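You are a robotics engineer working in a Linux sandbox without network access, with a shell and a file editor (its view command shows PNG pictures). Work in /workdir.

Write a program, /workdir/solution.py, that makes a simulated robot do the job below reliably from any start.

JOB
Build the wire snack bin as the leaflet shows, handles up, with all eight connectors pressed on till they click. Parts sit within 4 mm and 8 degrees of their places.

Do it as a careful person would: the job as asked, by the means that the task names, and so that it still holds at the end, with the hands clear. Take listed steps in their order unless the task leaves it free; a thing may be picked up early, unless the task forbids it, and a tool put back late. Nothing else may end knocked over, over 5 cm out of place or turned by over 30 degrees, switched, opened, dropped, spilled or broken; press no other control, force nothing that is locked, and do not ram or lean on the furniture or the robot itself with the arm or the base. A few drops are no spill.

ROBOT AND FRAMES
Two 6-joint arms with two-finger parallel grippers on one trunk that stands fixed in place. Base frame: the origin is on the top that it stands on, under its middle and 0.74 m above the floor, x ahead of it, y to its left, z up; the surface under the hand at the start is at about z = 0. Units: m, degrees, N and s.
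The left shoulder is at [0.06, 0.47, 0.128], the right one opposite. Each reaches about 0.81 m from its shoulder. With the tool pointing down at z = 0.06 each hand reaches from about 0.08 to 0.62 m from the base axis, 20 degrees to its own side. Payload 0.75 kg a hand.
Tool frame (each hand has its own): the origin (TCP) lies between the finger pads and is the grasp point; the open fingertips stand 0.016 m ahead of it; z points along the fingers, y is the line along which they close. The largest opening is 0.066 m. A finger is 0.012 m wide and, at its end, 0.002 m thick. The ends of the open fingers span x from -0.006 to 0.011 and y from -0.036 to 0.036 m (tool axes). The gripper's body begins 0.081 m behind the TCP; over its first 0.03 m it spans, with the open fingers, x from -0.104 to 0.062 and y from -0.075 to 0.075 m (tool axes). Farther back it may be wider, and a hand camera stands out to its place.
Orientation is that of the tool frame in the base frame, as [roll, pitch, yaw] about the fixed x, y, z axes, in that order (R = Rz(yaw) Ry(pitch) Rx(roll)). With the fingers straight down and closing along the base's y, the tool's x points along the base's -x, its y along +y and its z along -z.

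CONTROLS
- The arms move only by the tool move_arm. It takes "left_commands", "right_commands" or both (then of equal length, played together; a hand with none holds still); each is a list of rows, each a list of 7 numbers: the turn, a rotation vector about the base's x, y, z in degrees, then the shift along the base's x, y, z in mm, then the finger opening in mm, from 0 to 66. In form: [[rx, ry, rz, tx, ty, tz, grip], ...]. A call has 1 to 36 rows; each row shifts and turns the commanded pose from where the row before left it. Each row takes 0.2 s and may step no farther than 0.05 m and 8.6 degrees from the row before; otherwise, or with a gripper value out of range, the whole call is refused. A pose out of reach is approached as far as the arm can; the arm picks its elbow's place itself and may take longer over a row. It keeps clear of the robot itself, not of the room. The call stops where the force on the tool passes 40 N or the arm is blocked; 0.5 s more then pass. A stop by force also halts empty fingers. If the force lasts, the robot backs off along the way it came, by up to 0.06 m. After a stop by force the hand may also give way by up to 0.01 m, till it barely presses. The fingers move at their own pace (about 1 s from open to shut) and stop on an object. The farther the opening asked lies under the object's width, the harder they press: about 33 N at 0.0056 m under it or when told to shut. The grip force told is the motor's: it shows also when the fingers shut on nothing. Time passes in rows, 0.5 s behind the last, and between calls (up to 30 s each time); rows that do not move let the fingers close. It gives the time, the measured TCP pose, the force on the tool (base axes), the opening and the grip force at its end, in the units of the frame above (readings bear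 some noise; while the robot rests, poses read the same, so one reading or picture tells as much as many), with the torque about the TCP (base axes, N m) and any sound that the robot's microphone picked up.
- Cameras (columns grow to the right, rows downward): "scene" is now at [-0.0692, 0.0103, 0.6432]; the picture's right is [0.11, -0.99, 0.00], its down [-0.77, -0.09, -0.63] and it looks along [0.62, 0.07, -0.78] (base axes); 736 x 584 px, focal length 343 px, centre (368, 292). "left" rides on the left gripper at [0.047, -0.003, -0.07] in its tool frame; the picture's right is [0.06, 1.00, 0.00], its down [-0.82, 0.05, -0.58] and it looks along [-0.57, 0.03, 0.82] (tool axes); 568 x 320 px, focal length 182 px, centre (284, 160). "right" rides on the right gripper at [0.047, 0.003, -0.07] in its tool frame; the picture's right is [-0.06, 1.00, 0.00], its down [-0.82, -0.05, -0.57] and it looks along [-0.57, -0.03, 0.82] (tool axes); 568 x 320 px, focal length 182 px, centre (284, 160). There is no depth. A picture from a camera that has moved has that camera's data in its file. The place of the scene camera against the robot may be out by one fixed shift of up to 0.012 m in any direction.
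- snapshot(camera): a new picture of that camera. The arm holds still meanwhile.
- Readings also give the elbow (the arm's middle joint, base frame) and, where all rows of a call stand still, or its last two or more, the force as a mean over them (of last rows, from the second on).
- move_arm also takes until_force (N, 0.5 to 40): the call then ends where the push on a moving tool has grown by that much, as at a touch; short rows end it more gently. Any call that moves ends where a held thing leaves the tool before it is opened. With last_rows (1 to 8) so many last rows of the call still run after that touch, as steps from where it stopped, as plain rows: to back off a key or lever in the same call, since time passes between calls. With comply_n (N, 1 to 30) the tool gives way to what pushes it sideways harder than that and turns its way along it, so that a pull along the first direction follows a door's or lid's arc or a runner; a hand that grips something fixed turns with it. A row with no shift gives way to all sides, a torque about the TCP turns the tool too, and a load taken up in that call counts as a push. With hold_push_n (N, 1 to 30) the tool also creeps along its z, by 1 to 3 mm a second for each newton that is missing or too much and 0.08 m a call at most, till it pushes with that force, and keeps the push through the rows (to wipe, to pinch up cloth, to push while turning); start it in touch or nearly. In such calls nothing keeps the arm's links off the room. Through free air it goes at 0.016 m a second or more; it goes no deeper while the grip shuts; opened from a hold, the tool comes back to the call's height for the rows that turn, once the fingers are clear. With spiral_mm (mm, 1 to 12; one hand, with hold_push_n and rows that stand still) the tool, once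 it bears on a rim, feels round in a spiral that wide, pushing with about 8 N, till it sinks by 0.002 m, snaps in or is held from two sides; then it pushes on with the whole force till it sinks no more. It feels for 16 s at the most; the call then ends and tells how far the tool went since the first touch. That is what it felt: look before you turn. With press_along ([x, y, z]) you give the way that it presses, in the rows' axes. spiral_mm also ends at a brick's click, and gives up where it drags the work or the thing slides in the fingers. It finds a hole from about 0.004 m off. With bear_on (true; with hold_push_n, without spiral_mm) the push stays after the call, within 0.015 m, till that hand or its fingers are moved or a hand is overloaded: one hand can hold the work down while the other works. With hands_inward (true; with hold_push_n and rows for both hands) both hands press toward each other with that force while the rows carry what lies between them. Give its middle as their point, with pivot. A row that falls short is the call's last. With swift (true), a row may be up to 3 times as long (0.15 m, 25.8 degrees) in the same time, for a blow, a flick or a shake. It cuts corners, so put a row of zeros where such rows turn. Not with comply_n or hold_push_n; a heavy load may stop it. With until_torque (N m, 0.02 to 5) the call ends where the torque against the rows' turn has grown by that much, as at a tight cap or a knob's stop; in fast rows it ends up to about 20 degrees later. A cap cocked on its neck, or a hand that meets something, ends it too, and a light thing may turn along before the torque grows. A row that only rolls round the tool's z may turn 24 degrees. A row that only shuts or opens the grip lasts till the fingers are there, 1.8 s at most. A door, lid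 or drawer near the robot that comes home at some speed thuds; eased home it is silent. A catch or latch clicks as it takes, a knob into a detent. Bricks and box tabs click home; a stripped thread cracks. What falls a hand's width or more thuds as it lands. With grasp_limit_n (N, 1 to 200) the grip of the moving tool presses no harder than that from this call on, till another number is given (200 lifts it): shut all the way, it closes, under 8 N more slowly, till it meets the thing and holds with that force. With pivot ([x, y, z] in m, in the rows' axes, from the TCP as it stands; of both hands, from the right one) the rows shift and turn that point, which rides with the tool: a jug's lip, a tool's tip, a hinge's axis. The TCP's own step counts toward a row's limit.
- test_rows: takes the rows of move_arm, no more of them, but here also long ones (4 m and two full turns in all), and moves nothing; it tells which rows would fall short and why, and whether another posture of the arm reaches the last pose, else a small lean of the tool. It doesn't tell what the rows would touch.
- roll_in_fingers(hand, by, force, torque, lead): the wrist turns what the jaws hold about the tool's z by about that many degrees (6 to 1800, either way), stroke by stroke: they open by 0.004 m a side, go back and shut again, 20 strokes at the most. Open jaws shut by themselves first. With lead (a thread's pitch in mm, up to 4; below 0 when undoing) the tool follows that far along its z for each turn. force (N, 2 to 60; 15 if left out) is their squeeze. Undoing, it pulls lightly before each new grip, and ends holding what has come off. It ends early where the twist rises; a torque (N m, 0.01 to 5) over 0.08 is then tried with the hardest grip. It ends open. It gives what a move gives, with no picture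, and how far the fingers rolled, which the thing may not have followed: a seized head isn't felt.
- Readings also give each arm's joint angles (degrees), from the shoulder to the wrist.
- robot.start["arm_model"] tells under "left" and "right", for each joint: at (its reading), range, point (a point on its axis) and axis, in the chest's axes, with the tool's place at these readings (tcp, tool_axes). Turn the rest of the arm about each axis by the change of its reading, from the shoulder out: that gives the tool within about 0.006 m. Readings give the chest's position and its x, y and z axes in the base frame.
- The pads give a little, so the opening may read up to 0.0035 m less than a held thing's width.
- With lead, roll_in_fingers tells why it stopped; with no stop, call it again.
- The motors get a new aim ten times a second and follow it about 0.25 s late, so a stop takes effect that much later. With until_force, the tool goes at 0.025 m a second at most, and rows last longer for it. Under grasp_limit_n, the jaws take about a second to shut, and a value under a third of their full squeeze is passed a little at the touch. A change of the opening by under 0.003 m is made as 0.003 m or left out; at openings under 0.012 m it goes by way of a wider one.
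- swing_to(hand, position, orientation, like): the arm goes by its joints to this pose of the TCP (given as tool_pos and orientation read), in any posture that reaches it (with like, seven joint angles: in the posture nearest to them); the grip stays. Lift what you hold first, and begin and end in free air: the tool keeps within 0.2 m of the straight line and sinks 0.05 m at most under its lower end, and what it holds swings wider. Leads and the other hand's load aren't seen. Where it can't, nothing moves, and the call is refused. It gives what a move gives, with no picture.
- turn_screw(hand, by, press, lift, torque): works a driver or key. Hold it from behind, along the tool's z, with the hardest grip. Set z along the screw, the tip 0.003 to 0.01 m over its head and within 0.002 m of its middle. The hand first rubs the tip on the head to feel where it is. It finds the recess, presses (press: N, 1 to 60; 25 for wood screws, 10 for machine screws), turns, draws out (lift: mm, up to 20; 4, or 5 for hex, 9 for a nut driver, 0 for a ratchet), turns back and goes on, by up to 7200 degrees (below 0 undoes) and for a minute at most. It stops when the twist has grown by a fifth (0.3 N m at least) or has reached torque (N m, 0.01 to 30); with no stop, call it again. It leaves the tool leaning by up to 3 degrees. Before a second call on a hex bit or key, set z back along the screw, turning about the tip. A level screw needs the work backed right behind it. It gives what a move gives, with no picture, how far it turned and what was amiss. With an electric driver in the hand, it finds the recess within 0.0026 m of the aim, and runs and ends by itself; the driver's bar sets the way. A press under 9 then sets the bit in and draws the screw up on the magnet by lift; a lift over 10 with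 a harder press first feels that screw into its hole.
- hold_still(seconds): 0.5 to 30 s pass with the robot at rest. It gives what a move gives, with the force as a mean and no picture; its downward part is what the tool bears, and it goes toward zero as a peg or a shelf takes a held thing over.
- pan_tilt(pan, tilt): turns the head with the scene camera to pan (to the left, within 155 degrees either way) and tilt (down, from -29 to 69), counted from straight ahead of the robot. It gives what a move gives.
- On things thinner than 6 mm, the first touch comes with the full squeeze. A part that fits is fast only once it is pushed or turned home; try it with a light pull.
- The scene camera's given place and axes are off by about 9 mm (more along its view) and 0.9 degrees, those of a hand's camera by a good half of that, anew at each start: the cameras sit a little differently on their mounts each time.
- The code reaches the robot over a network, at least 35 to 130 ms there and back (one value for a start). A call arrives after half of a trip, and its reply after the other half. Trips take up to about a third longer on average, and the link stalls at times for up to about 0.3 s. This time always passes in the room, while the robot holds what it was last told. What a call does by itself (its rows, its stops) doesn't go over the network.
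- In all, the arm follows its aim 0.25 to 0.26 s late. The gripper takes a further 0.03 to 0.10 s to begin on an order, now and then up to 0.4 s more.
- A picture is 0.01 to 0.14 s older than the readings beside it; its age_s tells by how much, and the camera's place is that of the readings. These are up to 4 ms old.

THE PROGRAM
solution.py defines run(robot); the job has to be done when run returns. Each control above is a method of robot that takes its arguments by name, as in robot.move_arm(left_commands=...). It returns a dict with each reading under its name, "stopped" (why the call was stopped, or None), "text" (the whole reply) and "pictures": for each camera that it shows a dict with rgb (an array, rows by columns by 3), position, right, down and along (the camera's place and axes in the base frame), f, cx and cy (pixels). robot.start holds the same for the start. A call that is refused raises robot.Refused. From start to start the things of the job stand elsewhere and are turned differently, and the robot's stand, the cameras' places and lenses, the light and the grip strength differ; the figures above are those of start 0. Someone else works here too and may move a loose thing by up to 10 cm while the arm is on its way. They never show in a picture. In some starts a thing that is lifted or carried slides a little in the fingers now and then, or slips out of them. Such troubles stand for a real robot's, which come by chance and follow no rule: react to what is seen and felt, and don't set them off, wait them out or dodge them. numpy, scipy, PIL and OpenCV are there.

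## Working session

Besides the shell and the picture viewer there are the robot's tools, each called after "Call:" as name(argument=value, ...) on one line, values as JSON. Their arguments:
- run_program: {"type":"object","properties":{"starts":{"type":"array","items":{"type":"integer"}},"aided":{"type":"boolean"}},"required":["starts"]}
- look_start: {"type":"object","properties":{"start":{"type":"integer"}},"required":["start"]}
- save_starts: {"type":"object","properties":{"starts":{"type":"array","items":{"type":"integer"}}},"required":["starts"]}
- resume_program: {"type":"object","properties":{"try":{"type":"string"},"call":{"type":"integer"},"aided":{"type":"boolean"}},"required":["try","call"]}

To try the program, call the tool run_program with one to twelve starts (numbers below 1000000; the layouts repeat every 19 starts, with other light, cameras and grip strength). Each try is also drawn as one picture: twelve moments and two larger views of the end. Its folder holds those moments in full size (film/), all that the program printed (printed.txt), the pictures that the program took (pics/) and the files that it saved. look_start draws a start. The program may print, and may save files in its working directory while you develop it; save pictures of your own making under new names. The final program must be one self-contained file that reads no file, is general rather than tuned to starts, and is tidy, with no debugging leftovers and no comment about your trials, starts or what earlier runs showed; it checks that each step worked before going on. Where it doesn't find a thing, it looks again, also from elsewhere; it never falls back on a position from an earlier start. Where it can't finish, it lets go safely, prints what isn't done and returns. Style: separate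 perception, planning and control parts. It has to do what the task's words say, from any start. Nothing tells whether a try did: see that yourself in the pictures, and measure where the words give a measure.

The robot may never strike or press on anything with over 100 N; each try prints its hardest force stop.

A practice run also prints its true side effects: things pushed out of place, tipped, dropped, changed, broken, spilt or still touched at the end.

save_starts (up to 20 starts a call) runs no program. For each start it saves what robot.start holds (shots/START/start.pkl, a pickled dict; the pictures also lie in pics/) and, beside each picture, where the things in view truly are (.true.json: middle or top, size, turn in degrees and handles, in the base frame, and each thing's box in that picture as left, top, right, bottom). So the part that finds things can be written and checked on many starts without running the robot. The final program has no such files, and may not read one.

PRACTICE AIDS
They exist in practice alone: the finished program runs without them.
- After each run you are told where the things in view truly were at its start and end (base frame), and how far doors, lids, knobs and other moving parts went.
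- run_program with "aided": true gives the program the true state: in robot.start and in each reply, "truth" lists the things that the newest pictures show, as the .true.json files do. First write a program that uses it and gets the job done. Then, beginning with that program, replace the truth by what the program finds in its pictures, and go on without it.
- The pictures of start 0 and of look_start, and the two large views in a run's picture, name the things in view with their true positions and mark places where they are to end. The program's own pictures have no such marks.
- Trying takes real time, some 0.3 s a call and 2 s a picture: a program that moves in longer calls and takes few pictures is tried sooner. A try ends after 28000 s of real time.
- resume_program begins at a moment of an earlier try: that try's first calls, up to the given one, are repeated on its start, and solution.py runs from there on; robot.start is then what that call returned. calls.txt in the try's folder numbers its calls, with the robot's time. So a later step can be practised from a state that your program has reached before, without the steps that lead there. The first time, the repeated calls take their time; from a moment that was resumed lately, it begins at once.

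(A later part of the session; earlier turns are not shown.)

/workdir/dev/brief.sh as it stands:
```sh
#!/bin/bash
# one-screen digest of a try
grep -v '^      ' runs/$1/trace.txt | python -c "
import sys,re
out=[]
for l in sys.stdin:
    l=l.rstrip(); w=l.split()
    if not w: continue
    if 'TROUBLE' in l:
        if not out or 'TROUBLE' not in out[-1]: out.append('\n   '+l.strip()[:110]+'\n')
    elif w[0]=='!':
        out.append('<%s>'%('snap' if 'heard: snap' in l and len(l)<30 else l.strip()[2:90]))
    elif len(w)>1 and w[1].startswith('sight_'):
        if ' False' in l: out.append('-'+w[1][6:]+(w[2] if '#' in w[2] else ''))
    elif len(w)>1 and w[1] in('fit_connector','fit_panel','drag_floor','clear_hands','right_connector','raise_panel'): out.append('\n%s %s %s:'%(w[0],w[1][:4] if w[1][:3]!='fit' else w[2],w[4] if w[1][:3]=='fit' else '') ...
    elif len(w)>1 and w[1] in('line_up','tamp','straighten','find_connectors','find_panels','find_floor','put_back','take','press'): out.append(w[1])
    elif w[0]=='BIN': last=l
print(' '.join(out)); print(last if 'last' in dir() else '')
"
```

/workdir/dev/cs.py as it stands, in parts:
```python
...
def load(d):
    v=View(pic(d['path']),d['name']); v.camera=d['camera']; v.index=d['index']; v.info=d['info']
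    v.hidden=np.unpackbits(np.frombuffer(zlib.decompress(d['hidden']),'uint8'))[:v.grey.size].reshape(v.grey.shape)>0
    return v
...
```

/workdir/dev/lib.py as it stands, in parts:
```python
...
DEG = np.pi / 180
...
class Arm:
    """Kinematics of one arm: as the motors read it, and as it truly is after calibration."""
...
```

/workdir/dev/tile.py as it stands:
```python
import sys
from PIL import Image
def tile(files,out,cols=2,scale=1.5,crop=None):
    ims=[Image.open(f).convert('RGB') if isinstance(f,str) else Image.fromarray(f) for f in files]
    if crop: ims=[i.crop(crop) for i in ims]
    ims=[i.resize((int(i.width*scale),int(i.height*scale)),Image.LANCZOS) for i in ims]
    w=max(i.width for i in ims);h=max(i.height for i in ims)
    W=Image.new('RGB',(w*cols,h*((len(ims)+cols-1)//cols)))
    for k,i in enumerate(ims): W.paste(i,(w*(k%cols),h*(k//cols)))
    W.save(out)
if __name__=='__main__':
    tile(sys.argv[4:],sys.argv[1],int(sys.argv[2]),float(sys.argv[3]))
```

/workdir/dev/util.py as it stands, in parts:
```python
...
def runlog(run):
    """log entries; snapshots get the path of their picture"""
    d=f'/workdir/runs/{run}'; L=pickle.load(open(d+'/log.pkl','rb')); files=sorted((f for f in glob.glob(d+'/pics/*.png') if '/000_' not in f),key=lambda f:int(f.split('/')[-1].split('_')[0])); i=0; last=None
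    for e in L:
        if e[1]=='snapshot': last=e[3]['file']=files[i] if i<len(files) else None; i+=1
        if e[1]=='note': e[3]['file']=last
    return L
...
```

Call:
run_program(starts=[22,23,39,43,44,45,46,48], aided=true)

```text
start 22: the program ran to its end; ended at 830 s after 584 calls; force stops 0; side effects: none; picture: runs/014_start22/film.png
truly, at the start (base frame, m): wire floor panel middle [0.534, 0.12, 0.008], turned -8.0 degrees; long wire panel middle [0.522, -0.233, 0.073], turned 165.0 degrees; short wire panel middle [0.534, -0.187, 0.062], turned 165.0 degrees; long wire panel middle [0.547, -0.14, 0.073], turned 165.0 degrees; short wire panel middle [0.559, -0.094, 0.062], turned 165.0 degrees; foot connector middle [0.596, 0.393, 0.022], turned -113.0 degrees; top connector middle [0.526, 0.395, 0.019], turned 90.0 degrees; foot connector middle [0.655, 0.495, 0.022], turned 125.0 degrees; top connector middle [0.377, 0.487, 0.015], turned 83.0 degrees; foot connector middle [0.392, 0.403, 0.018], turned -79.0 degrees; top connector middle [0.459, 0.395, 0.019], turned 90.0 degrees; foot connector middle [0.474, 0.486, 0.022], turned -135.0 degrees; top connector middle [0.535, 0.446, 0.019], turned -3.0 degrees; wire bin leaflet middle [0.232, 0.025, 0.133], turned 85.0 degrees; panel tray middle [0.54, -0.166, 0.011], turned 75.0 degrees; connector tray middle [0.56, 0.435, 0.006], turned 90.0 degrees
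truly, at the end (base frame, m): wire floor panel middle [0.464, 0.178, 0.008], turned -94.0 degrees; long wire panel middle [0.539, 0.173, 0.089], turned -94.0 degrees; short wire panel middle [0.472, 0.288, 0.078], turned -4.0 degrees; long wire panel middle [0.388, 0.183, 0.089], turned 86.0 degrees; short wire panel middle [0.457, 0.068, 0.078], turned -4.0 degrees; foot connector middle [0.382, 0.073, 0.024], turned 176.0 degrees; top connector middle [0.394, 0.293, 0.127], turned 175.0 degrees; foot connector middle [0.532, 0.063, 0.024], turned 87.0 degrees; top connector middle [0.546, 0.283, 0.127], turned -1.0 degrees; foot connector middle [0.546, 0.283, 0.024], turned -6.0 degrees; top connector middle [0.531, 0.063, 0.127], turned 177.0 degrees; foot connector middle [0.397, 0.293, 0.024], turned -3.0 degrees; top connector middle [0.379, 0.074, 0.127], turned 175.0 degrees; connector tray middle [0.56, 0.435, 0.006], turned 90.0 degrees
The bin is built.
calls 584 pics 89 wall 1065 cpu 36

start 23: the program ran to its end; ended at 875 s after 622 calls; force stops 0; side effects: none; picture: runs/014_start23/film.png
truly, at the start (base frame, m): wire floor panel middle [0.55, 0.002, 0.008], turned -105.0 degrees; long wire panel middle [0.561, -0.368, 0.073], turned -173.0 degrees; short wire panel middle [0.555, -0.321, 0.062], turned -173.0 degrees; long wire panel middle [0.55, -0.273, 0.073], turned -173.0 degrees; short wire panel middle [0.544, -0.226, 0.062], turned -173.0 degrees; foot connector middle [0.597, 0.302, 0.022], turned -99.0 degrees; top connector middle [0.377, 0.344, 0.015], turned 92.0 degrees; foot connector middle [0.672, 0.364, 0.022], turned 38.0 degrees; top connector middle [0.528, 0.369, 0.019], turned 76.0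 degrees; foot connector middle [0.531, 0.269, 0.022], turned -178.0 degrees; top connector middle [0.471, 0.251, 0.019], turned 90.0 degrees; foot connector middle [0.616, 0.368, 0.022], turned -179.0 degrees; top connector middle [0.46, 0.359, 0.019], turned 81.0 degrees; wire bin leaflet middle [0.258, -0.069, 0.133], turned 92.0 degrees; panel tray middle [0.553, -0.299, 0.011], turned 97.0 degrees
truly, at the end (base frame, m): wire floor panel middle [0.465, 0.029, 0.008], turned -95.0 degrees; long wire panel middle [0.539, 0.023, 0.089], turned -95.0 degrees; short wire panel middle [0.474, 0.139, 0.078], turned -5.0 degrees; long wire panel middle [0.391, 0.035, 0.089], turned -95.0 degrees; short wire panel middle [0.456, -0.081, 0.078], turned -4.0 degrees; foot connector middle [0.4, 0.144, 0.024], turned -95.0 degrees; top connector middle [0.382, -0.074, 0.127], turned -96.0 degrees; foot connector middle [0.531, -0.087, 0.024], turned -5.0 degrees; top connector middle [0.4, 0.145, 0.127], turned -93.0 degrees; foot connector middle [0.382, -0.075, 0.024], turned 87.0 degrees; top connector middle [0.548, 0.133, 0.127], turned 85.0 degrees; foot connector middle [0.549, 0.132, 0.024], turned 176.0 degrees; top connector middle [0.53, -0.086, 0.127], turned 174.0 degrees; panel tray middle [0.553, -0.3, 0.011], turned 97.0 degrees; connector tray middle [0.572, 0.292, 0.006], turned 90.0 degrees
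The bin is built.
calls 622 pics 95 wall 1114 cpu 38

start 39: the program ran to its end; ended at 797 s after 566 calls; force stops 0; side effects: none; picture: runs/014_start39/film.png
truly, at the start (base frame, m): wire floor panel middle [0.505, 0.113, 0.008], turned 126.0 degrees; long wire panel middle [0.486, -0.285, 0.073], turned 173.0 degrees; short wire panel middle [0.492, -0.238, 0.062], turned 173.0 degrees; long wire panel middle [0.498, -0.19, 0.073], turned 173.0 degrees; short wire panel middle [0.504, -0.142, 0.062], turned 173.0 degrees; foot connector middle [0.623, 0.412, 0.022], turned 108.0 degrees; top connector middle [0.322, 0.375, 0.015], turned 3.0 degrees; foot connector middle [0.614, 0.479, 0.022], turned -125.0 degrees; top connector middle [0.494, 0.486, 0.019], turned -48.0 degrees; foot connector middle [0.558, 0.386, 0.022], turned 93.0 degrees; top connector middle [0.337, 0.457, 0.015], turned -149.0 degrees; foot connector middle [0.554, 0.466, 0.022], turned 93.0 degrees; top connector middle [0.42, 0.459, 0.019], turned 93.0 degrees; wire bin leaflet middle [0.191, 0.087, 0.133], turned 87.0 degrees; connector tray middle [0.523, 0.424, 0.006], turned 93.0 degrees; panel tray middle [0.495, -0.216, 0.011], turned 83.0 degrees
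truly, at the end (base frame, m): wire floor panel middle [0.411, 0.169, 0.008], turned 93.0 degrees; long wire panel middle [0.486, 0.173, 0.089], turned -87.0 degrees; short wire panel middle [0.406, 0.278, 0.078], turned 3.0 degrees; long wire panel middle [0.337, 0.165, 0.089], turned -87.0 degrees; short wire panel middle [0.416, 0.059, 0.078], turned 3.0 degrees; foot connector middle [0.342, 0.055, 0.024], turned 93.0 degrees; top connector middle [0.331, 0.275, 0.127], turned 93.0 degrees; foot connector middle [0.491, 0.063, 0.024], turned -178.0 degrees; top connector middle [0.342, 0.055, 0.127], turned -86.0 degrees; foot connector middle [0.331, 0.275, 0.024], turned -178.0 degrees; top connector middle [0.48, 0.283, 0.127], turned 4.0 degrees; foot connector middle [0.48, 0.282, 0.024], turned 1.0 degrees; top connector middle [0.492, 0.063, 0.127], turned -177.0 degrees; connector tray middle [0.523, 0.424, 0.006], turned 93.0 degrees; panel tray middle [0.495, -0.216, 0.011], turned 83.0 degrees
The bin is built.
calls 566 pics 91 wall 1008 cpu 36

start 43: the program ran to its end; ended at 346 s after 221 calls; force stops 1, the hardest at 41 N; side effects: bin long0 is still touched; picture: runs/014_start43/film.png
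truly, at the start (base frame, m): wire floor panel middle [0.497, 0.131, 0.008], turned 19.0 degrees; long wire panel middle [0.527, -0.263, 0.073], turned 176.0 degrees; short wire panel middle [0.531, -0.215, 0.062], turned 176.0 degrees; long wire panel middle [0.535, -0.167, 0.073], turned 176.0 degrees; short wire panel middle [0.538, -0.12, 0.062], turned 176.0 degrees; foot connector middle [0.618, 0.347, 0.022], turned 91.0 degrees; top connector middle [0.484, 0.346, 0.019], turned 91.0 degrees; foot connector middle [0.561, 0.455, 0.022], turned -30.0 degrees; top connector middle [0.409, 0.415, 0.019], turned 180.0 degrees; foot connector middle [0.551, 0.346, 0.022], turned 91.0 degrees; top connector middle [0.414, 0.468, 0.019], turned -48.0 degrees; foot connector middle [0.502, 0.446, 0.022], turned -80.0 degrees; top connector middle [0.346, 0.382, 0.015], turned 31.0 degrees; wire bin leaflet middle [0.175, 0.115, 0.133], turned 90.0 degrees; panel tray middle [0.533, -0.194, 0.011], turned 86.0 degrees; connector tray middle [0.517, 0.386, 0.006], turned 91.0 degrees
truly, at the end (base frame, m): wire floor panel middle [0.393, 0.125, 0.008], turned -103.0 degrees; long wire panel middle [0.53, -0.263, 0.073], turned 176.0 degrees; short wire panel middle [0.531, -0.215, 0.062], turned 176.0 degrees; long wire panel middle [0.535, -0.167, 0.073], turned 176.0 degrees; short wire panel middle [0.539, -0.12, 0.062], turned 176.0 degrees; foot connector middle [0.295, 0.035, 0.025], turned -14.0 degrees; top connector middle [0.484, 0.346, 0.019], turned 91.0 degrees; foot connector middle [0.442, 0.001, 0.024], turned -105.0 degrees; top connector middle [0.409, 0.415, 0.019], turned 180.0 degrees; foot connector middle [0.345, 0.249, 0.024], turned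 -104.0 degrees; top connector middle [0.414, 0.468, 0.019], turned -48.0 degrees; foot connector middle [0.492, 0.215, 0.025], turned -102.0 degrees; top connector middle [0.346, 0.382, 0.015], turned 31.0 degrees; panel tray middle [0.533, -0.194, 0.011], turned 86.0 degrees; connector tray middle [0.517, 0.386, 0.006], turned 91.0 degrees
Setback: a straight move leads out of reach
Setback: a straight move leads out of reach
Setback: the right arm was stopped on its way
Setback: a straight move leads out of reach
Setback: a straight move leads out of reach
Setback: a straight move leads out of reach
Setback: a straight move leads out of reach
Setback: a straight move leads out of reach
Setback: a straight move leads out of reach
Setback: a straight move leads out of reach
Stopped: a straight move leads out of reach
Not done: a long panel is not fitted; a long panel is not fitted; a short panel is not fitted; a short panel is not fitted; a top connector is not fitted; a top connector is not fitted; a top connector is not fitted; a top connector is not fitted
calls 221 pics 51 wall 376 cpu 29

start 44: the program ran to its end; ended at 833 s after 604 calls; force stops 0; side effects: none; picture: runs/014_start44/film.png
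truly, at the start (base frame, m): wire floor panel middle [0.518, 0.072, 0.008], turned 98.0 degrees; long wire panel middle [0.464, -0.288, 0.073], turned 176.0 degrees; short wire panel middle [0.467, -0.241, 0.062], turned 176.0 degrees; long wire panel middle [0.471, -0.192, 0.073], turned 176.0 degrees; short wire panel middle [0.474, -0.145, 0.062], turned 176.0 degrees; foot connector middle [0.621, 0.342, 0.022], turned 86.0 degrees; top connector middle [0.487, 0.393, 0.019], turned 142.0 degrees; foot connector middle [0.549, 0.347, 0.022], turned -159.0 degrees; top connector middle [0.502, 0.469, 0.019], turned 60.0 degrees; foot connector middle [0.339, 0.459, 0.018], turned 155.0 degrees; top connector middle [0.631, 0.44, 0.019], turned 130.0 degrees; foot connector middle [0.324, 0.374, 0.018], turned -177.0 degrees; top connector middle [0.426, 0.435, 0.019], turned 86.0 degrees; wire bin leaflet middle [0.173, 0.019, 0.133], turned 95.0 degrees; connector tray middle [0.524, 0.388, 0.006], turned 86.0 degrees; panel tray middle [0.469, -0.219, 0.011], turned 86.0 degrees
truly, at the end (base frame, m): wire floor panel middle [0.39, 0.138, 0.008], turned 94.0 degrees; long wire panel middle [0.464, 0.143, 0.089], turned -86.0 degrees; short wire panel middle [0.397, 0.029, 0.078], turned 4.0 degrees; long wire panel middle [0.314, 0.134, 0.089], turned -86.0 degrees; short wire panel middle [0.382, 0.248, 0.078], turned 4.0 degrees; foot connector middle [0.471, 0.033, 0.024], turned 93.0 degrees; top connector middle [0.32, 0.024, 0.127], turned -178.0 degrees; foot connector middle [0.322, 0.023, 0.024], turned -177.0 degrees; top connector middle [0.471, 0.034, 0.128], turned 93.0 degrees; foot connector middle [0.458, 0.252, 0.024], turned 92.0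 degrees; top connector middle [0.457, 0.253, 0.127], turned 92.0 degrees; foot connector middle [0.308, 0.243, 0.024], turned 3.0 degrees; top connector middle [0.306, 0.243, 0.127], turned 94.0 degrees; wire bin leaflet middle [0.173, 0.019, 0.133], turned 95.0 degrees; panel tray middle [0.469, -0.219, 0.011], turned 86.0 degrees
Stopped: a straight move leads out of reach
The bin is built.
calls 604 pics 94 wall 1074 cpu 38

start 45: the program ran to its end; ended at 794 s after 560 calls; force stops 0; side effects: none; picture: runs/014_start45/film.png
truly, at the start (base frame, m): wire floor panel middle [0.51, 0.154, 0.008], turned -34.0 degrees; long wire panel middle [0.519, -0.2, 0.073], turned -175.0 degrees; short wire panel middle [0.515, -0.153, 0.062], turned -175.0 degrees; long wire panel middle [0.511, -0.104, 0.073], turned -175.0 degrees; short wire panel middle [0.507, -0.057, 0.062], turned -175.0 degrees; foot connector middle [0.606, 0.431, 0.022], turned -16.0 degrees; top connector middle [0.469, 0.419, 0.019], turned 4.0 degrees; foot connector middle [0.609, 0.518, 0.022], turned 159.0 degrees; top connector middle [0.348, 0.492, 0.015], turned 18.0 degrees; foot connector middle [0.543, 0.395, 0.022], turned 90.0 degrees; top connector middle [0.417, 0.519, 0.019], turned -45.0 degrees; foot connector middle [0.514, 0.503, 0.022], turned 106.0 degrees; top connector middle [0.324, 0.431, 0.015], turned 163.0 degrees; wire bin leaflet middle [0.2, 0.099, 0.133], turned 100.0 degrees; connector tray middle [0.51, 0.435, 0.006], turned 90.0 degrees; panel tray middle [0.513, -0.131, 0.011], turned 95.0 degrees
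truly, at the end (base frame, m): wire floor panel middle [0.43, 0.209, 0.008], turned 5.0 degrees; long wire panel middle [0.424, 0.284, 0.089], turned 5.0 degrees; short wire panel middle [0.321, 0.201, 0.078], turned 95.0 degrees; long wire panel middle [0.436, 0.135, 0.089], turned 5.0 degrees; short wire panel middle [0.54, 0.218, 0.078], turned -85.0 degrees; foot connector middle [0.314, 0.275, 0.024], turned 6.0 degrees; top connector middle [0.545, 0.144, 0.127], turned 95.0 degrees; foot connector middle [0.534, 0.293, 0.024], turned 93.0 degrees; top connector middle [0.314, 0.275, 0.127], turned 5.0 degrees; foot connector middle [0.546, 0.143, 0.024], turned 94.0 degrees; top connector middle [0.326, 0.126, 0.127], turned 94.0 degrees; foot connector middle [0.327, 0.125, 0.024], turned -85.0 degrees; top connector middle [0.533, 0.293, 0.127], turned 95.0 degrees; connector tray middle [0.51, 0.435, 0.006], turned 90.0 degrees
Setback: the short panel is no longer in its place
The bin is built.
calls 560 pics 97 wall 1013 cpu 37

start 46: the program ran to its end; ended at 55 s after 27 calls; force stops 0; side effects: none; picture: runs/014_start46/film.png
truly, at the start (base frame, m): wire floor panel middle [0.493, 0.085, 0.008], turned 148.0 degrees; long wire panel middle [0.516, -0.286, 0.073], turned 178.0 degrees; short wire panel middle [0.518, -0.238, 0.062], turned 178.0 degrees; long wire panel middle [0.519, -0.19, 0.073], turned 178.0 degrees; short wire panel middle [0.521, -0.142, 0.062], turned 178.0 degrees; foot connector middle [0.33, 0.479, 0.018], turned 123.0 degrees; top connector middle [0.475, 0.341, 0.019], turned 90.0 degrees; foot connector middle [0.599, 0.399, 0.022], turned -52.0 degrees; top connector middle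 [0.417, 0.345, 0.019], turned 132.0 degrees; foot connector middle [0.542, 0.342, 0.022], turned 90.0 degrees; top connector middle [0.408, 0.425, 0.019], turned -170.0 degrees; foot connector middle [0.542, 0.422, 0.022], turned 90.0 degrees; top connector middle [0.332, 0.385, 0.015], turned -162.0 degrees; wire bin leaflet middle [0.207, 0.124, 0.133], turned 88.0 degrees; connector tray middle [0.509, 0.381, 0.006], turned 90.0 degrees; panel tray middle [0.518, -0.216, 0.011], turned 88.0 degrees
truly, at the end (base frame, m): wire floor panel middle [0.493, 0.085, 0.008], turned 148.0 degrees; long wire panel middle [0.515, -0.296, 0.073], turned 178.0 degrees; short wire panel middle [0.517, -0.247, 0.061], turned 178.0 degrees; long wire panel middle [0.52, -0.2, 0.073], turned 178.0 degrees; short wire panel middle [0.522, -0.151, 0.061], turned 178.0 degrees; foot connector middle [0.33, 0.479, 0.018], turned 123.0 degrees; top connector middle [0.475, 0.341, 0.019], turned 90.0 degrees; foot connector middle [0.599, 0.399, 0.022], turned -52.0 degrees; top connector middle [0.417, 0.345, 0.019], turned 132.0 degrees; foot connector middle [0.542, 0.342, 0.022], turned 90.0 degrees; top connector middle [0.408, 0.425, 0.019], turned -170.0 degrees; foot connector middle [0.542, 0.422, 0.022], turned 90.0 degrees; top connector middle [0.332, 0.385, 0.015], turned -162.0 degrees; panel tray middle [0.519, -0.219, 0.011], turned 88.0 degrees; connector tray middle [0.509, 0.381, 0.006], turned 90.0 degrees; wire bin leaflet middle [0.192, 0.126, 0.133], turned 85.0 degrees
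Stopped: no free way for the right arm
Not done: a foot connector is not fitted; a foot connector is not fitted; a foot connector is not fitted; a foot connector is not fitted; a long panel is not fitted; a long panel is not fitted; a short panel is not fitted; a short panel is not fitted; a top connector is not fitted; a top connector is not fitted; a top connector is not fitted; a top connector is not fitted
calls 27 pics 13 wall 49 cpu 4

start 48: the program ran to its end; ended at 878 s after 597 calls; force stops 0; side effects: none; picture: runs/014_start48/film.png
truly, at the start (base frame, m): wire floor panel middle [0.608, -0.029, 0.008], turned 96.0 degrees; long wire panel middle [0.515, -0.396, 0.073], turned 156.0 degrees; short wire panel middle [0.534, -0.352, 0.062], turned 156.0 degrees; long wire panel middle [0.553, -0.308, 0.073], turned 156.0 degrees; short wire panel middle [0.572, -0.264, 0.062], turned 156.0 degrees; foot connector middle [0.39, 0.287, 0.018], turned -71.0 degrees; top connector middle [0.527, 0.277, 0.019], turned -74.0 degrees; foot connector middle [0.656, 0.359, 0.022], turned -4.0 degrees; top connector middle [0.519, 0.372, 0.019], turned 87.0 degrees; foot connector middle [0.633, 0.269, 0.022], turned 2.0 degrees; top connector middle [0.578, 0.369, 0.019], turned -153.0 degrees; foot connector middle [0.375, 0.388, 0.018], turned -166.0 degrees; top connector middle [0.468, 0.339, 0.019], turned 88.0 degrees; wire bin leaflet middle [0.213, -0.093, 0.133], turned 75.0 degrees; connector tray middle [0.567, 0.295, 0.006], turned 88.0 degrees; panel tray middle [0.543, -0.332, 0.011], turned 66.0 degrees
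truly, at the end (base frame, m): wire floor panel middle [0.496, 0.029, 0.008], turned 79.0 degrees; long wire panel middle [0.569, 0.015, 0.089], turned -101.0 degrees; short wire panel middle [0.475, -0.079, 0.078], turned -10.0 degrees; long wire panel middle [0.422, 0.043, 0.089], turned -101.0 degrees; short wire panel middle [0.516, 0.137, 0.078], turned -10.0 degrees; foot connector middle [0.59, 0.123, 0.024], turned -101.0 degrees; top connector middle [0.402, -0.066, 0.127], turned 80.0 degrees; foot connector middle [0.402, -0.065, 0.024], turned -102.0 degrees; top connector middle [0.549, -0.093, 0.127], turned 79.0 degrees; foot connector middle [0.549, -0.093, 0.024], turned -101.0 degrees; top connector middle [0.59, 0.123, 0.127], turned 81.0 degrees; foot connector middle [0.443, 0.151, 0.024], turned -102.0 degrees; top connector middle [0.442, 0.151, 0.127], turned 170.0 degrees; panel tray middle [0.543, -0.332, 0.011], turned 66.0 degrees; connector tray middle [0.567, 0.295, 0.006], turned 88.0 degrees
Setback: the floor panel is not to be seen
The bin is built.
calls 597 pics 103 wall 1156 cpu 41
```

```bash
cd /workdir; cp -r src src_bak_014; for s in 22 23 39 44 45 48; do echo == $s; dev/brief.sh 014_start$s | sed 's/take line_up//; s/-floorleft#[0-9]*//g' | tr '\n' ' ' | sed 's/  */ /g; s/BIN/\nBIN/'; echo; done
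```

```text
== 22
find_panels find_connectors 41 foot 1: press tamp press -connectorleft#23 take press <snap> 102 drag : take find_floor 118 drag : take find_floor 133 drag : 133 foot 2: press tamp press -connectorleft#31 take press <snap> 197 foot 3: press tamp press <snap> 242 foot 0: press <snap> 269 long 2: take 314 long 0: take 358 short 1: take 402 short 3: take 449 top 1: press <snap> 480 top 2: press <snap> 511 top 3: press <snap> 548 top 0: press <snap> 582 clea : 
BIN [ 0.3 -5.8 3.4] f[-110 -75 24 y1 t0] f[-110 74 24 y-2 t0] f[110 -74 24 y0 t0] f[110 76 24 y1 t0] l[-0 75 89 y0 t0] l[0 -76 89 y0 t2] s[-110 0 78 y0 t0] s[110 1 78 y0 t0] t[-110 -78 127 y-1 t2] t[-110 74 127 y3 t0] t[110 -78 127 y-1 t2] t[110 75 127 y1 t0] 
== 23
find_panels find_connectors 46 foot 0: press tamp press <snap> 89 drag : take find_floor 104 drag : 104 foot 3: press <snap> 132 foot 1: press <snap> 159 foot 2: -held_connectorleft#35 press tamp press -connectorleft#36 take press tamp press -connectorleft#37 take press <snap> 257 long 0: take 305 long 2: take straighten take 356 short 3: take 400 drag : take find_floor 415 short 1: take 459 top 1: -wall press <snap> 492 top 0: press <snap> 525 drag : take find_floor 540 top 2: -wall press <snap> 573 drag : take find_floor 588 top 3: press <snap> 620 clea : 
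BIN [-0.1 0. 3.7] f[-110 -76 24 y0 t0] f[-111 74 24 y2 t0] f[109 75 24 y0 t0] f[110 -75 24 y1 t1] l[-0 74 89 y0 t0] l[0 -74 89 y0 t0] s[-110 -1 78 y1 t0] s[110 1 78 y0 t1] t[-109 -75 127 y-1 t0] t[-110 74 127 y-1 t0] t[110 75 127 y2 t0] t[111 -74 127 y0 t0] 
== 39
find_panels find_connectors 44 foot 1: press <snap> 70 drag : take find_floor 85 drag : 85 foot 2: -held_connectorleft#28 press <snap> 111 foot 3: press <snap> 138 foot 0: press tamp press take press tamp press -connectorleft#36 take press <snap> 234 long 0: take 277 long 2: take line_up 339 short 1: take 384 short 3: take 432 top 1: press <snap> 466 top 2: press <snap> 497 top 3: press <snap> 530 top 0: press <snap> 564 clea : 
BIN [ 0.6 -6.9 2.6] f[-109 75 24 y-2 t0] f[-110 -74 24 y-1 t0] f[110 -75 24 y0 t1] f[110 74 24 y-1 t0] l[-0 75 89 y0 t0] l[0 -74 89 y0 t0] s[-109 1 78 y0 t0] s[110 -1 78 y0 t0] t[-110 -74 127 y0 t0] t[-110 75 127 y1 t0] t[110 -75 127 y1 t0] t[110 75 127 y0 t0] 
== 44
find_panels find_connectors 41 foot 1: -held_connectorleft#24 press tamp press <snap> 98 drag : take find_floor 115 drag : 115 foot 2: press <snap> 142 foot 3: -connectorleft#31 find_connectors -held_connectorleft#37 press tamp press -connectorleft#38 take press tamp press <snap> 231 foot 0: press tamp press <snap> 282 long 0: take 324 long 2: take 373 short 1: take 421 short 3: take straighten take 474 top 1: press <snap> 508 top 2: press <snap> 539 top 0: press <snap> 572 top 3: press <snap> 604 clea : TROUBLE in clear_hands a straight move leads out of reach 
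BIN [ 0.2 5.8 -0.1] f[-109 76 24 y-2 t0] f[-110 -74 24 y-1 t0] f[110 -76 24 y-1 t1] f[110 73 24 y-1 t2] l[-1 -76 89 y0 t1] l[0 74 89 y0 t0] s[-110 -0 78 y0 t1] s[109 -1 78 y0 t0] t[-110 75 127 y-2 t0] t[-111 -76 127 y0 t1] t[109 -78 127 y-2 t1] t[109 74 128 y-1 t0] 
== 45
find_panels find_connectors 41 foot 1: press tamp press <snap> 82 drag : take find_floor 97 drag : 97 foot 0: press <snap> 124 foot 2: press tamp press -connectorleft#31 take press tamp press <snap> 200 foot 3: press <snap> 228 long 0: take 271 long 2: take 315 short 1: -panel TROUBLE in fetch_panel the short panel is no longer in its place 319 clea : find_panels find_connectors find_floor 335 short 1: take 380 short 3: <382 the right forearm leant on something, up to 9 N> take <385 the right forearm leant on something, up to 10 N> 425 top 0: press <snap> 458 top 1: press <snap> 489 top 2: press <snap> 523 top 3: press <snap> 558 clea : 
BIN [ 0.5 -2.6 2.2] f[-110 -75 24 y0 t0] f[-110 76 24 y1 t0] f[110 -76 24 y-1 t0] f[111 75 24 y-2 t0] l[-0 -74 89 y0 t0] l[1 75 89 y0 t0] s[-109 2 78 y0 t0] s[110 -1 78 y0 t0] t[-110 76 127 y0 t0] t[-111 -74 127 y-1 t0] t[109 -75 127 y0 t0] t[110 75 127 y0 t0] 
== 48
find_panels find_connectors 42 foot 2: -held_connectorleft#22 press <snap> 73 drag : take find_floor 88 drag : 88 foot 1: -held_connectorleft#27 press <snap> 116 foot 3: press <snap> 142 foot 0: press tamp press <snap> 184 long 2: take 228 long 0: take straighten take 282 short 1: take 331 drag : take find_floor 346 short 3: take -held_panel 392 top 2: -floorright#73 press <snap> 428 top 3: -wall press <snap> 459 drag : take find_floor 474 top 0: -floorright#83 -wall -wall line_up -floorscene#87 -wall press <snap> 527 drag : take find_floor TROUBLE in find_floor the floor panel is not to be seen 550 clea :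 find_connectors find_floor 560 top 1: press <snap> 595 clea : 
BIN [-0.3 0.1 1.7] f[-110 -75 24 y-1 t0] f[-110 74 24 y0 t0] f[110 -74 24 y-1 t0] f[110 75 24 y0 t1] l[-0 74 89 y0 t0] l[0 -75 89 y0 t0] s[-110 -1 78 y1 t0] s[110 -0 78 y1 t0] t[-109 -76 127 y1 t0] t[-110 74 127 y2 t0] t[110 75 127 y0 t0] t[111 -74 127 y1 t0] 
```

```bash
cd /workdir && cut -c1-170 runs/014_start46/trace.txt | grep -v fingers; dev/brief.sh 014_start43 | head -24 | cut -c1-300
```

```text
0 survey wall 0 cpu 1
   ! 2 right hand out of reach, approached as far as the arm can: row 5 (row 5: the arm is stretched; short by 0.013 m and 1.0 degrees)
2 look_over_table wall 5 cpu 1
   3 sight_floor scene#1 True
   3 sight_fixtures scene#1 True
3 calibrate right wall 6 cpu 1
   5 sight_floor right#2 True [-0.19 -9.33 -4.93] cost 7 n 1
   7 sight_floor right#3 True [0.07 0.   0.22] cost 10 n 1
   9 sight_floor right#4 False [0. 0. 0.] cost 10 n 1
   ! 10 right hand out of reach, approached as far as the arm can: row 11 (row 11: the arm is stretched; short by 0.007 m and 3.0 degrees)
   11 sight_floor right#5 False [0. 0. 0.] cost 10 n 1
   13 sight_floor right#6 True [ 0.    0.37 -1.36] cost 13 n 1
   15 sight_floor right#7 False [0. 0. 0.] cost 13 n 1
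   ! 16 right hand out of reach, approached as far as the arm can: row 16 (row 16: the arm is stretched; short by 0.002 m and 3.0 degrees)
   17 sight_floor right#8 True [0.03 0.59 2.06] cost 19 n 1
   19 sight_floor right#9 True [-0.07 -1.12 -2.46] cost 38 n 1
   21 sight_floor right#10 False [0. 0. 0.] cost 38 n 1
   23 sight_floor right#11 False [0. 0. 0.] cost 38 n 1
   ! 24 right hand out of reach, approached as far as the arm can: row 14 (row 14: joint 4 at its end (1 is at the shoulder); short by 0.014 m and 4.0 degrees)
   25 sight_floor right#12 False [0. 0. 0.] cost 38 n 1
   ! 26 right hand out of reach, approached as far as the arm can: row 25 (row 25: joint 6 at its end (1 is at the shoulder); short by 0.017 m and 5.0 degrees) | the righ
   27 sight_floor right#13 False [0. 0. 0.] cost 38 n 1
   TROUBLE in survey no free way for the right arm
END
<2 right hand out of reach, approached as far as the arm can: row 10 (row 10: the arm is > <8 right hand out of reach, approached as far as the arm can: row 15 (row 15: the arm is > -floorright#4 <14 right hand out of reach, approached as far as the arm can: row 34 (row 34: the arm is> <15 right han
51 foot 0: take line_up press <snap> 
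78 drag : take find_floor 
93 drag : take find_floor 
108 drag : 
108 foot 1: take line_up press <snap> 
136 foot 2: take line_up press <snap> <164 right hand out of reach, approached as far as the arm can: row 5 (row 5: joint 6 at > 
164 foot 3: take line_up press <snap> <192 right hand out of reach, approached as far as the arm can: row 1 (row 1: joint 6 at > 
192 long 0: <194 right hand out of reach, approached as far as the arm can: row 2 (row 2: joint 6 at > <195 right hand out of reach, approached as far as the arm can: row 1 (row 1: joint 6 at > take 
   TROUBLE in take a straight move leads out of reach
 
197 clea : <198 right hand out of reach, approached as far as the arm can: row 2 (row 2: joint 6 at > find_panels <200 right hand out of reach, approached as far as the arm can: row 2 (row 2: joint 6 at > <202 right hand out of reach, approached as far as the arm can: row 1 (row 1: joint 6 at > <204
213 long 0: <215 right hand out of reach, approached as far as the arm can: row 2 (row 2: joint 6 at > <216 right hand out of reach, approached as far as the arm can: row 1 (row 1: joint 6 at > take 
   TROUBLE in take a straight move leads out of reach
 
218 clea : <219 right hand out of reach, approached as far as the arm can: row 21 (row 21: joint 5 a> find_panels <221 stopped in row 2 (right hand): the force on the tool passed its limit at 41 N (the r> 
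   TROUBLE in find_panels the right arm was stopped on its way
 
221 clea : 
   TROUBLE in clear_hands a straight move leads out of reach
 
221 clea : 
   TROUBLE in clear_hands a straight move leads out of reach
 
```

View /workdir/runs/014_start46/film.png

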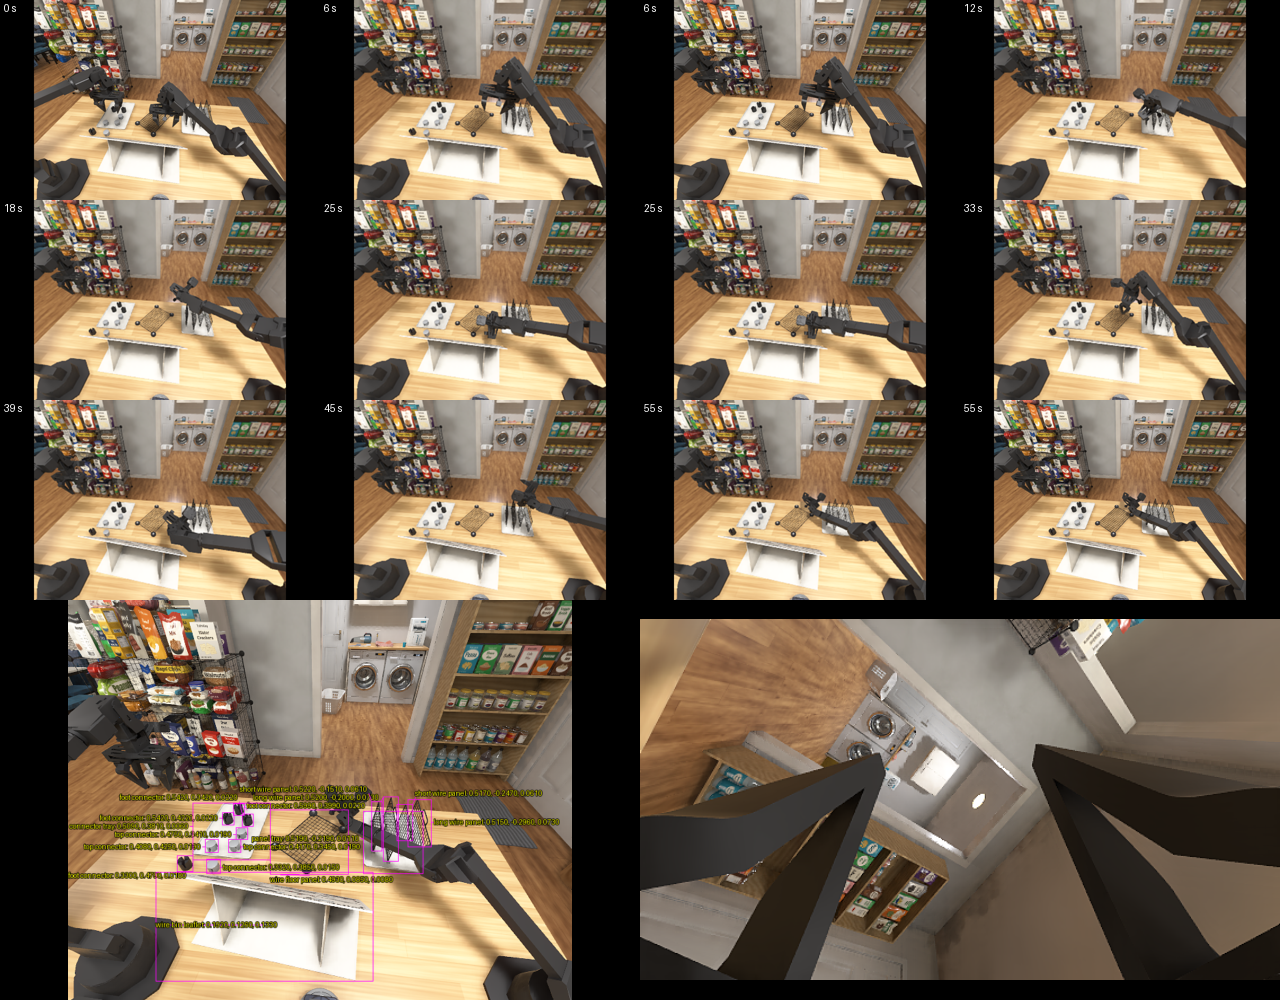

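```bash
cd /workdir && python - <<'P'
import sys,pickle; sys.path.insert(0,'dev')
from util import *
for r in '014_start46','014_start43':
    st=pickle.load(open(f'runs/{r}/start.pkl','rb')); print(r,st['right_joint angles'],st['right_tool_pos'],st['right_orientation'])
    for e in runlog(r):
        if e[1]=='move_arm' and 'right_commands' in e[2] and e[0]<11:
            print(e[0],len(e[2]['right_commands']),e[3]['right_joint angles'],[l for l in e[3]['text'].split('\n') if 'reach' in l])
for s in range(19):
    st=pickle.load(open(f'shots/{s}/start.pkl','rb')); print(s,st['left_joint angles'],st['right_joint angles'],st['right_tool_pos'])
print(Arm(st,'left').limits/DEG,Arm(st,'left').upper)
P
grep -h "out of reach, appr" runs/01[34]*/trace.txt | grep -v right | head; grep -h leant runs/01[34]*/trace.txt | cut -c1-100
```

```text
014_start46 [64.5, 48.8, 0.0, 15.9, 0.0, 116.1, 64.3] [0.2902, 0.0112, 0.2094] [-179.3, -0.3, -179.9]
2 34 [64.5, 37.9, 0.0, 12.6, -0.2, 118.2, 64.3] ['right hand out of reach, approached as far as the arm can: row 5 (row 5: the arm is stretched; short by 0.013 m and 1.0 degrees)']
4 12 [59.3, 13.4, 0.0, 81.4, -0.6, 80.7, 7.4] []
6 7 [57.4, 16.4, 0.0, 77.7, -25.8, 77.9, 14.5] []
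8 21 [52.0, 30.8, 0.0, 67.7, -63.0, 45.7, 114.0] []
10 23 [52.1, 56.1, 0.0, 13.6, -21.0, 66.7, 32.2] ['right hand out of reach, approached as far as the arm can: row 11 (row 11: the arm is stretched; short by 0.007 m and 3.0 degrees)']
014_start43 [64.5, 49.5, 0.0, 14.5, 0.1, 116.8, 64.3] [0.2896, 0.0117, 0.2093] [-179.3, -0.4, -179.9]
2 34 [51.8, 36.5, 0.0, 12.8, 0.1, 117.6, 64.2] ['right hand out of reach, approached as far as the arm can: row 10 (row 10: the arm is stretched; short by 0.01 m and 1.0 degrees)']
4 13 [48.3, 31.4, 0.0, 51.5, 5.5, 90.9, -6.1] []
6 11 [54.5, 31.0, 0.0, 63.9, -13.3, 66.1, -3.7] []
8 26 [54.6, 55.1, 0.0, 14.1, -23.1, 69.9, 55.9] ['right hand out of reach, approached as far as the arm can: row 15 (row 15: the arm is stretched; short by 0.006 m and 2.0 degrees)']
10 16 [70.2, 38.7, 0.0, 62.9, -17.0, 73.4, -6.6] []
0 [36.5, -9.4, 0.0, 84.3, -0.1, 105.6, 36.4] [-0.1, -3.9, 0.0, 99.0, 0.1, 85.4, -0.2] [0.3959, -0.4698, 0.2048]
1 [18.9, -5.2, 0.0, 93.5, -0.1, 92.3, 18.7] [63.4, 36.0, 0.0, 40.0, 0.1, 104.9, 63.2] [0.2896, -0.0119, 0.209]
2 [18.7, -11.1, 0.0, 80.1, -0.1, 111.5, 18.5] [63.4, 36.7, 0.0, 38.8, 0.0, 105.5, 63.4] [0.2896, -0.0101, 0.2088]
3 [35.8, -14.1, 0.0, 86.1, 0.1, 108.4, 35.7] [63.9, 40.4, 0.0, 31.8, 0.1, 108.6, 63.8] [0.2901, -0.0007, 0.2096]
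4 [-55.9, 2.4, 0.0, 92.6, -0.1, 87.1, -55.8] [-29.8, 2.4, 0.0, 93.2, -0.1, 86.5, -29.8] [0.375, -0.6513, 0.1961]
5 [19.0, -14.7, 0.0, 94.6, -0.1, 100.5, 18.8] [64.2, 43.1, 0.0, 26.8, 0.1, 110.9, 64.0] [0.2896, 0.005, 0.2093]
6 [7.3, -15.5, 0.0, 99.4, 0.0, 96.7, 7.1] [0.0, -3.8, 0.0, 99.1, -0.1, 85.5, -0.2] [0.3956, -0.4703, 0.2041]
7 [23.5, -11.3, 0.0, 80.9, -0.1, 110.8, 23.3] [0.0, -3.9, 0.0, 99.0, 0.1, 85.5, 0.2] [0.3959, -0.4694, 0.2051]
8 [37.3, -5.0, 0.0, 79.6, 0.0, 105.9, 37.2] [0.0, -3.9, 0.0, 99.0, -0.1, 85.4, -0.2] [0.3966, -0.4704, 0.205]
9 [24.8, -16.4, 0.0, 93.2, 0.1, 103.6, 24.7] [64.1, 42.3, 0.0, 28.5, 0.1, 110.1, 64.0] [0.2898, 0.0035, 0.2086]
10 [39.1, 1.4, 0.0, 85.5, 0.0, 93.8, 39.0] [-34.2, 2.5, 0.0, 93.5, -0.1, 86.1, -34.3] [0.3604, -0.6749, 0.1937]
11 [26.9, -6.4, 0.0, 81.3, 0.0, 105.7, 26.8] [0.1, -3.8, 0.0, 99.0, -0.1, 85.5, -0.2] [0.396, -0.47, 0.2042]
12 [30.9, -12.4, 0.0, 94.9, 0.1, 98.1, 30.7] [63.1, 34.2, 0.0, 43.0, 0.1, 103.6, 63.0] [0.2895, -0.0173, 0.2096]
13 [22.9, -14.7, 0.0, 92.2, -0.1, 103.0, 22.8] [63.3, 39.2, 0.0, 29.5, 0.2, 112.1, 63.2] [0.2898, -0.012, 0.2316]
14 [48.9, -4.0, 0.0, 79.0, 0.1, 105.7, 48.8] [0.1, -3.9, 0.0, 99.0, -0.1, 85.5, 0.0] [0.396, -0.4699, 0.2049]
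15 [15.0, -3.3, 0.0, 83.7, -0.1, 100.2, 15.0] [64.1, 42.9, 0.0, 27.3, 0.1, 110.7, 64.0] [0.29, 0.0043, 0.209]
16 [9.7, -6.7, 0.0, 86.2, 0.1, 101.2, 9.6] [0.1, -3.9, 0.0, 99.1, -0.2, 85.4, 0.0] [0.3957, -0.4702, 0.2046]
17 [36.8, -8.0, 0.0, 82.9, 0.0, 105.6, 36.7] [56.1, 41.3, 0.0, 30.2, 0.0, 109.1, 56.1] [0.3527, -0.0341, 0.2093]
18 [22.0, -4.7, 0.0, 90.4, -0.1, 94.9, 21.9] [64.2, 43.8, 0.0, 25.6, 0.1, 111.4, 64.0] [0.2896, 0.0062, 0.2092]
[[-175.  175.]
 [-104.   70.]
 [   2.  178.]
 [-175.  175.]
 [-105.  126.]
 [-175.  175.]] [ 0.06 -0.    0.3 ]
   ! 447 left hand out of reach, approached as far as the arm can: row 10 (row 10: joint 5 at its end (1 is at the shoulder); short by 0.013 m and 6.0 degrees)
   ! 382 the right forearm leant on something, up to 9 N
   ! 385 the right forearm leant on something, up to 10 N
   ! 26 right hand out of reach, approached as far as the arm can: row 25 (row 25: joint 6 at its en
```

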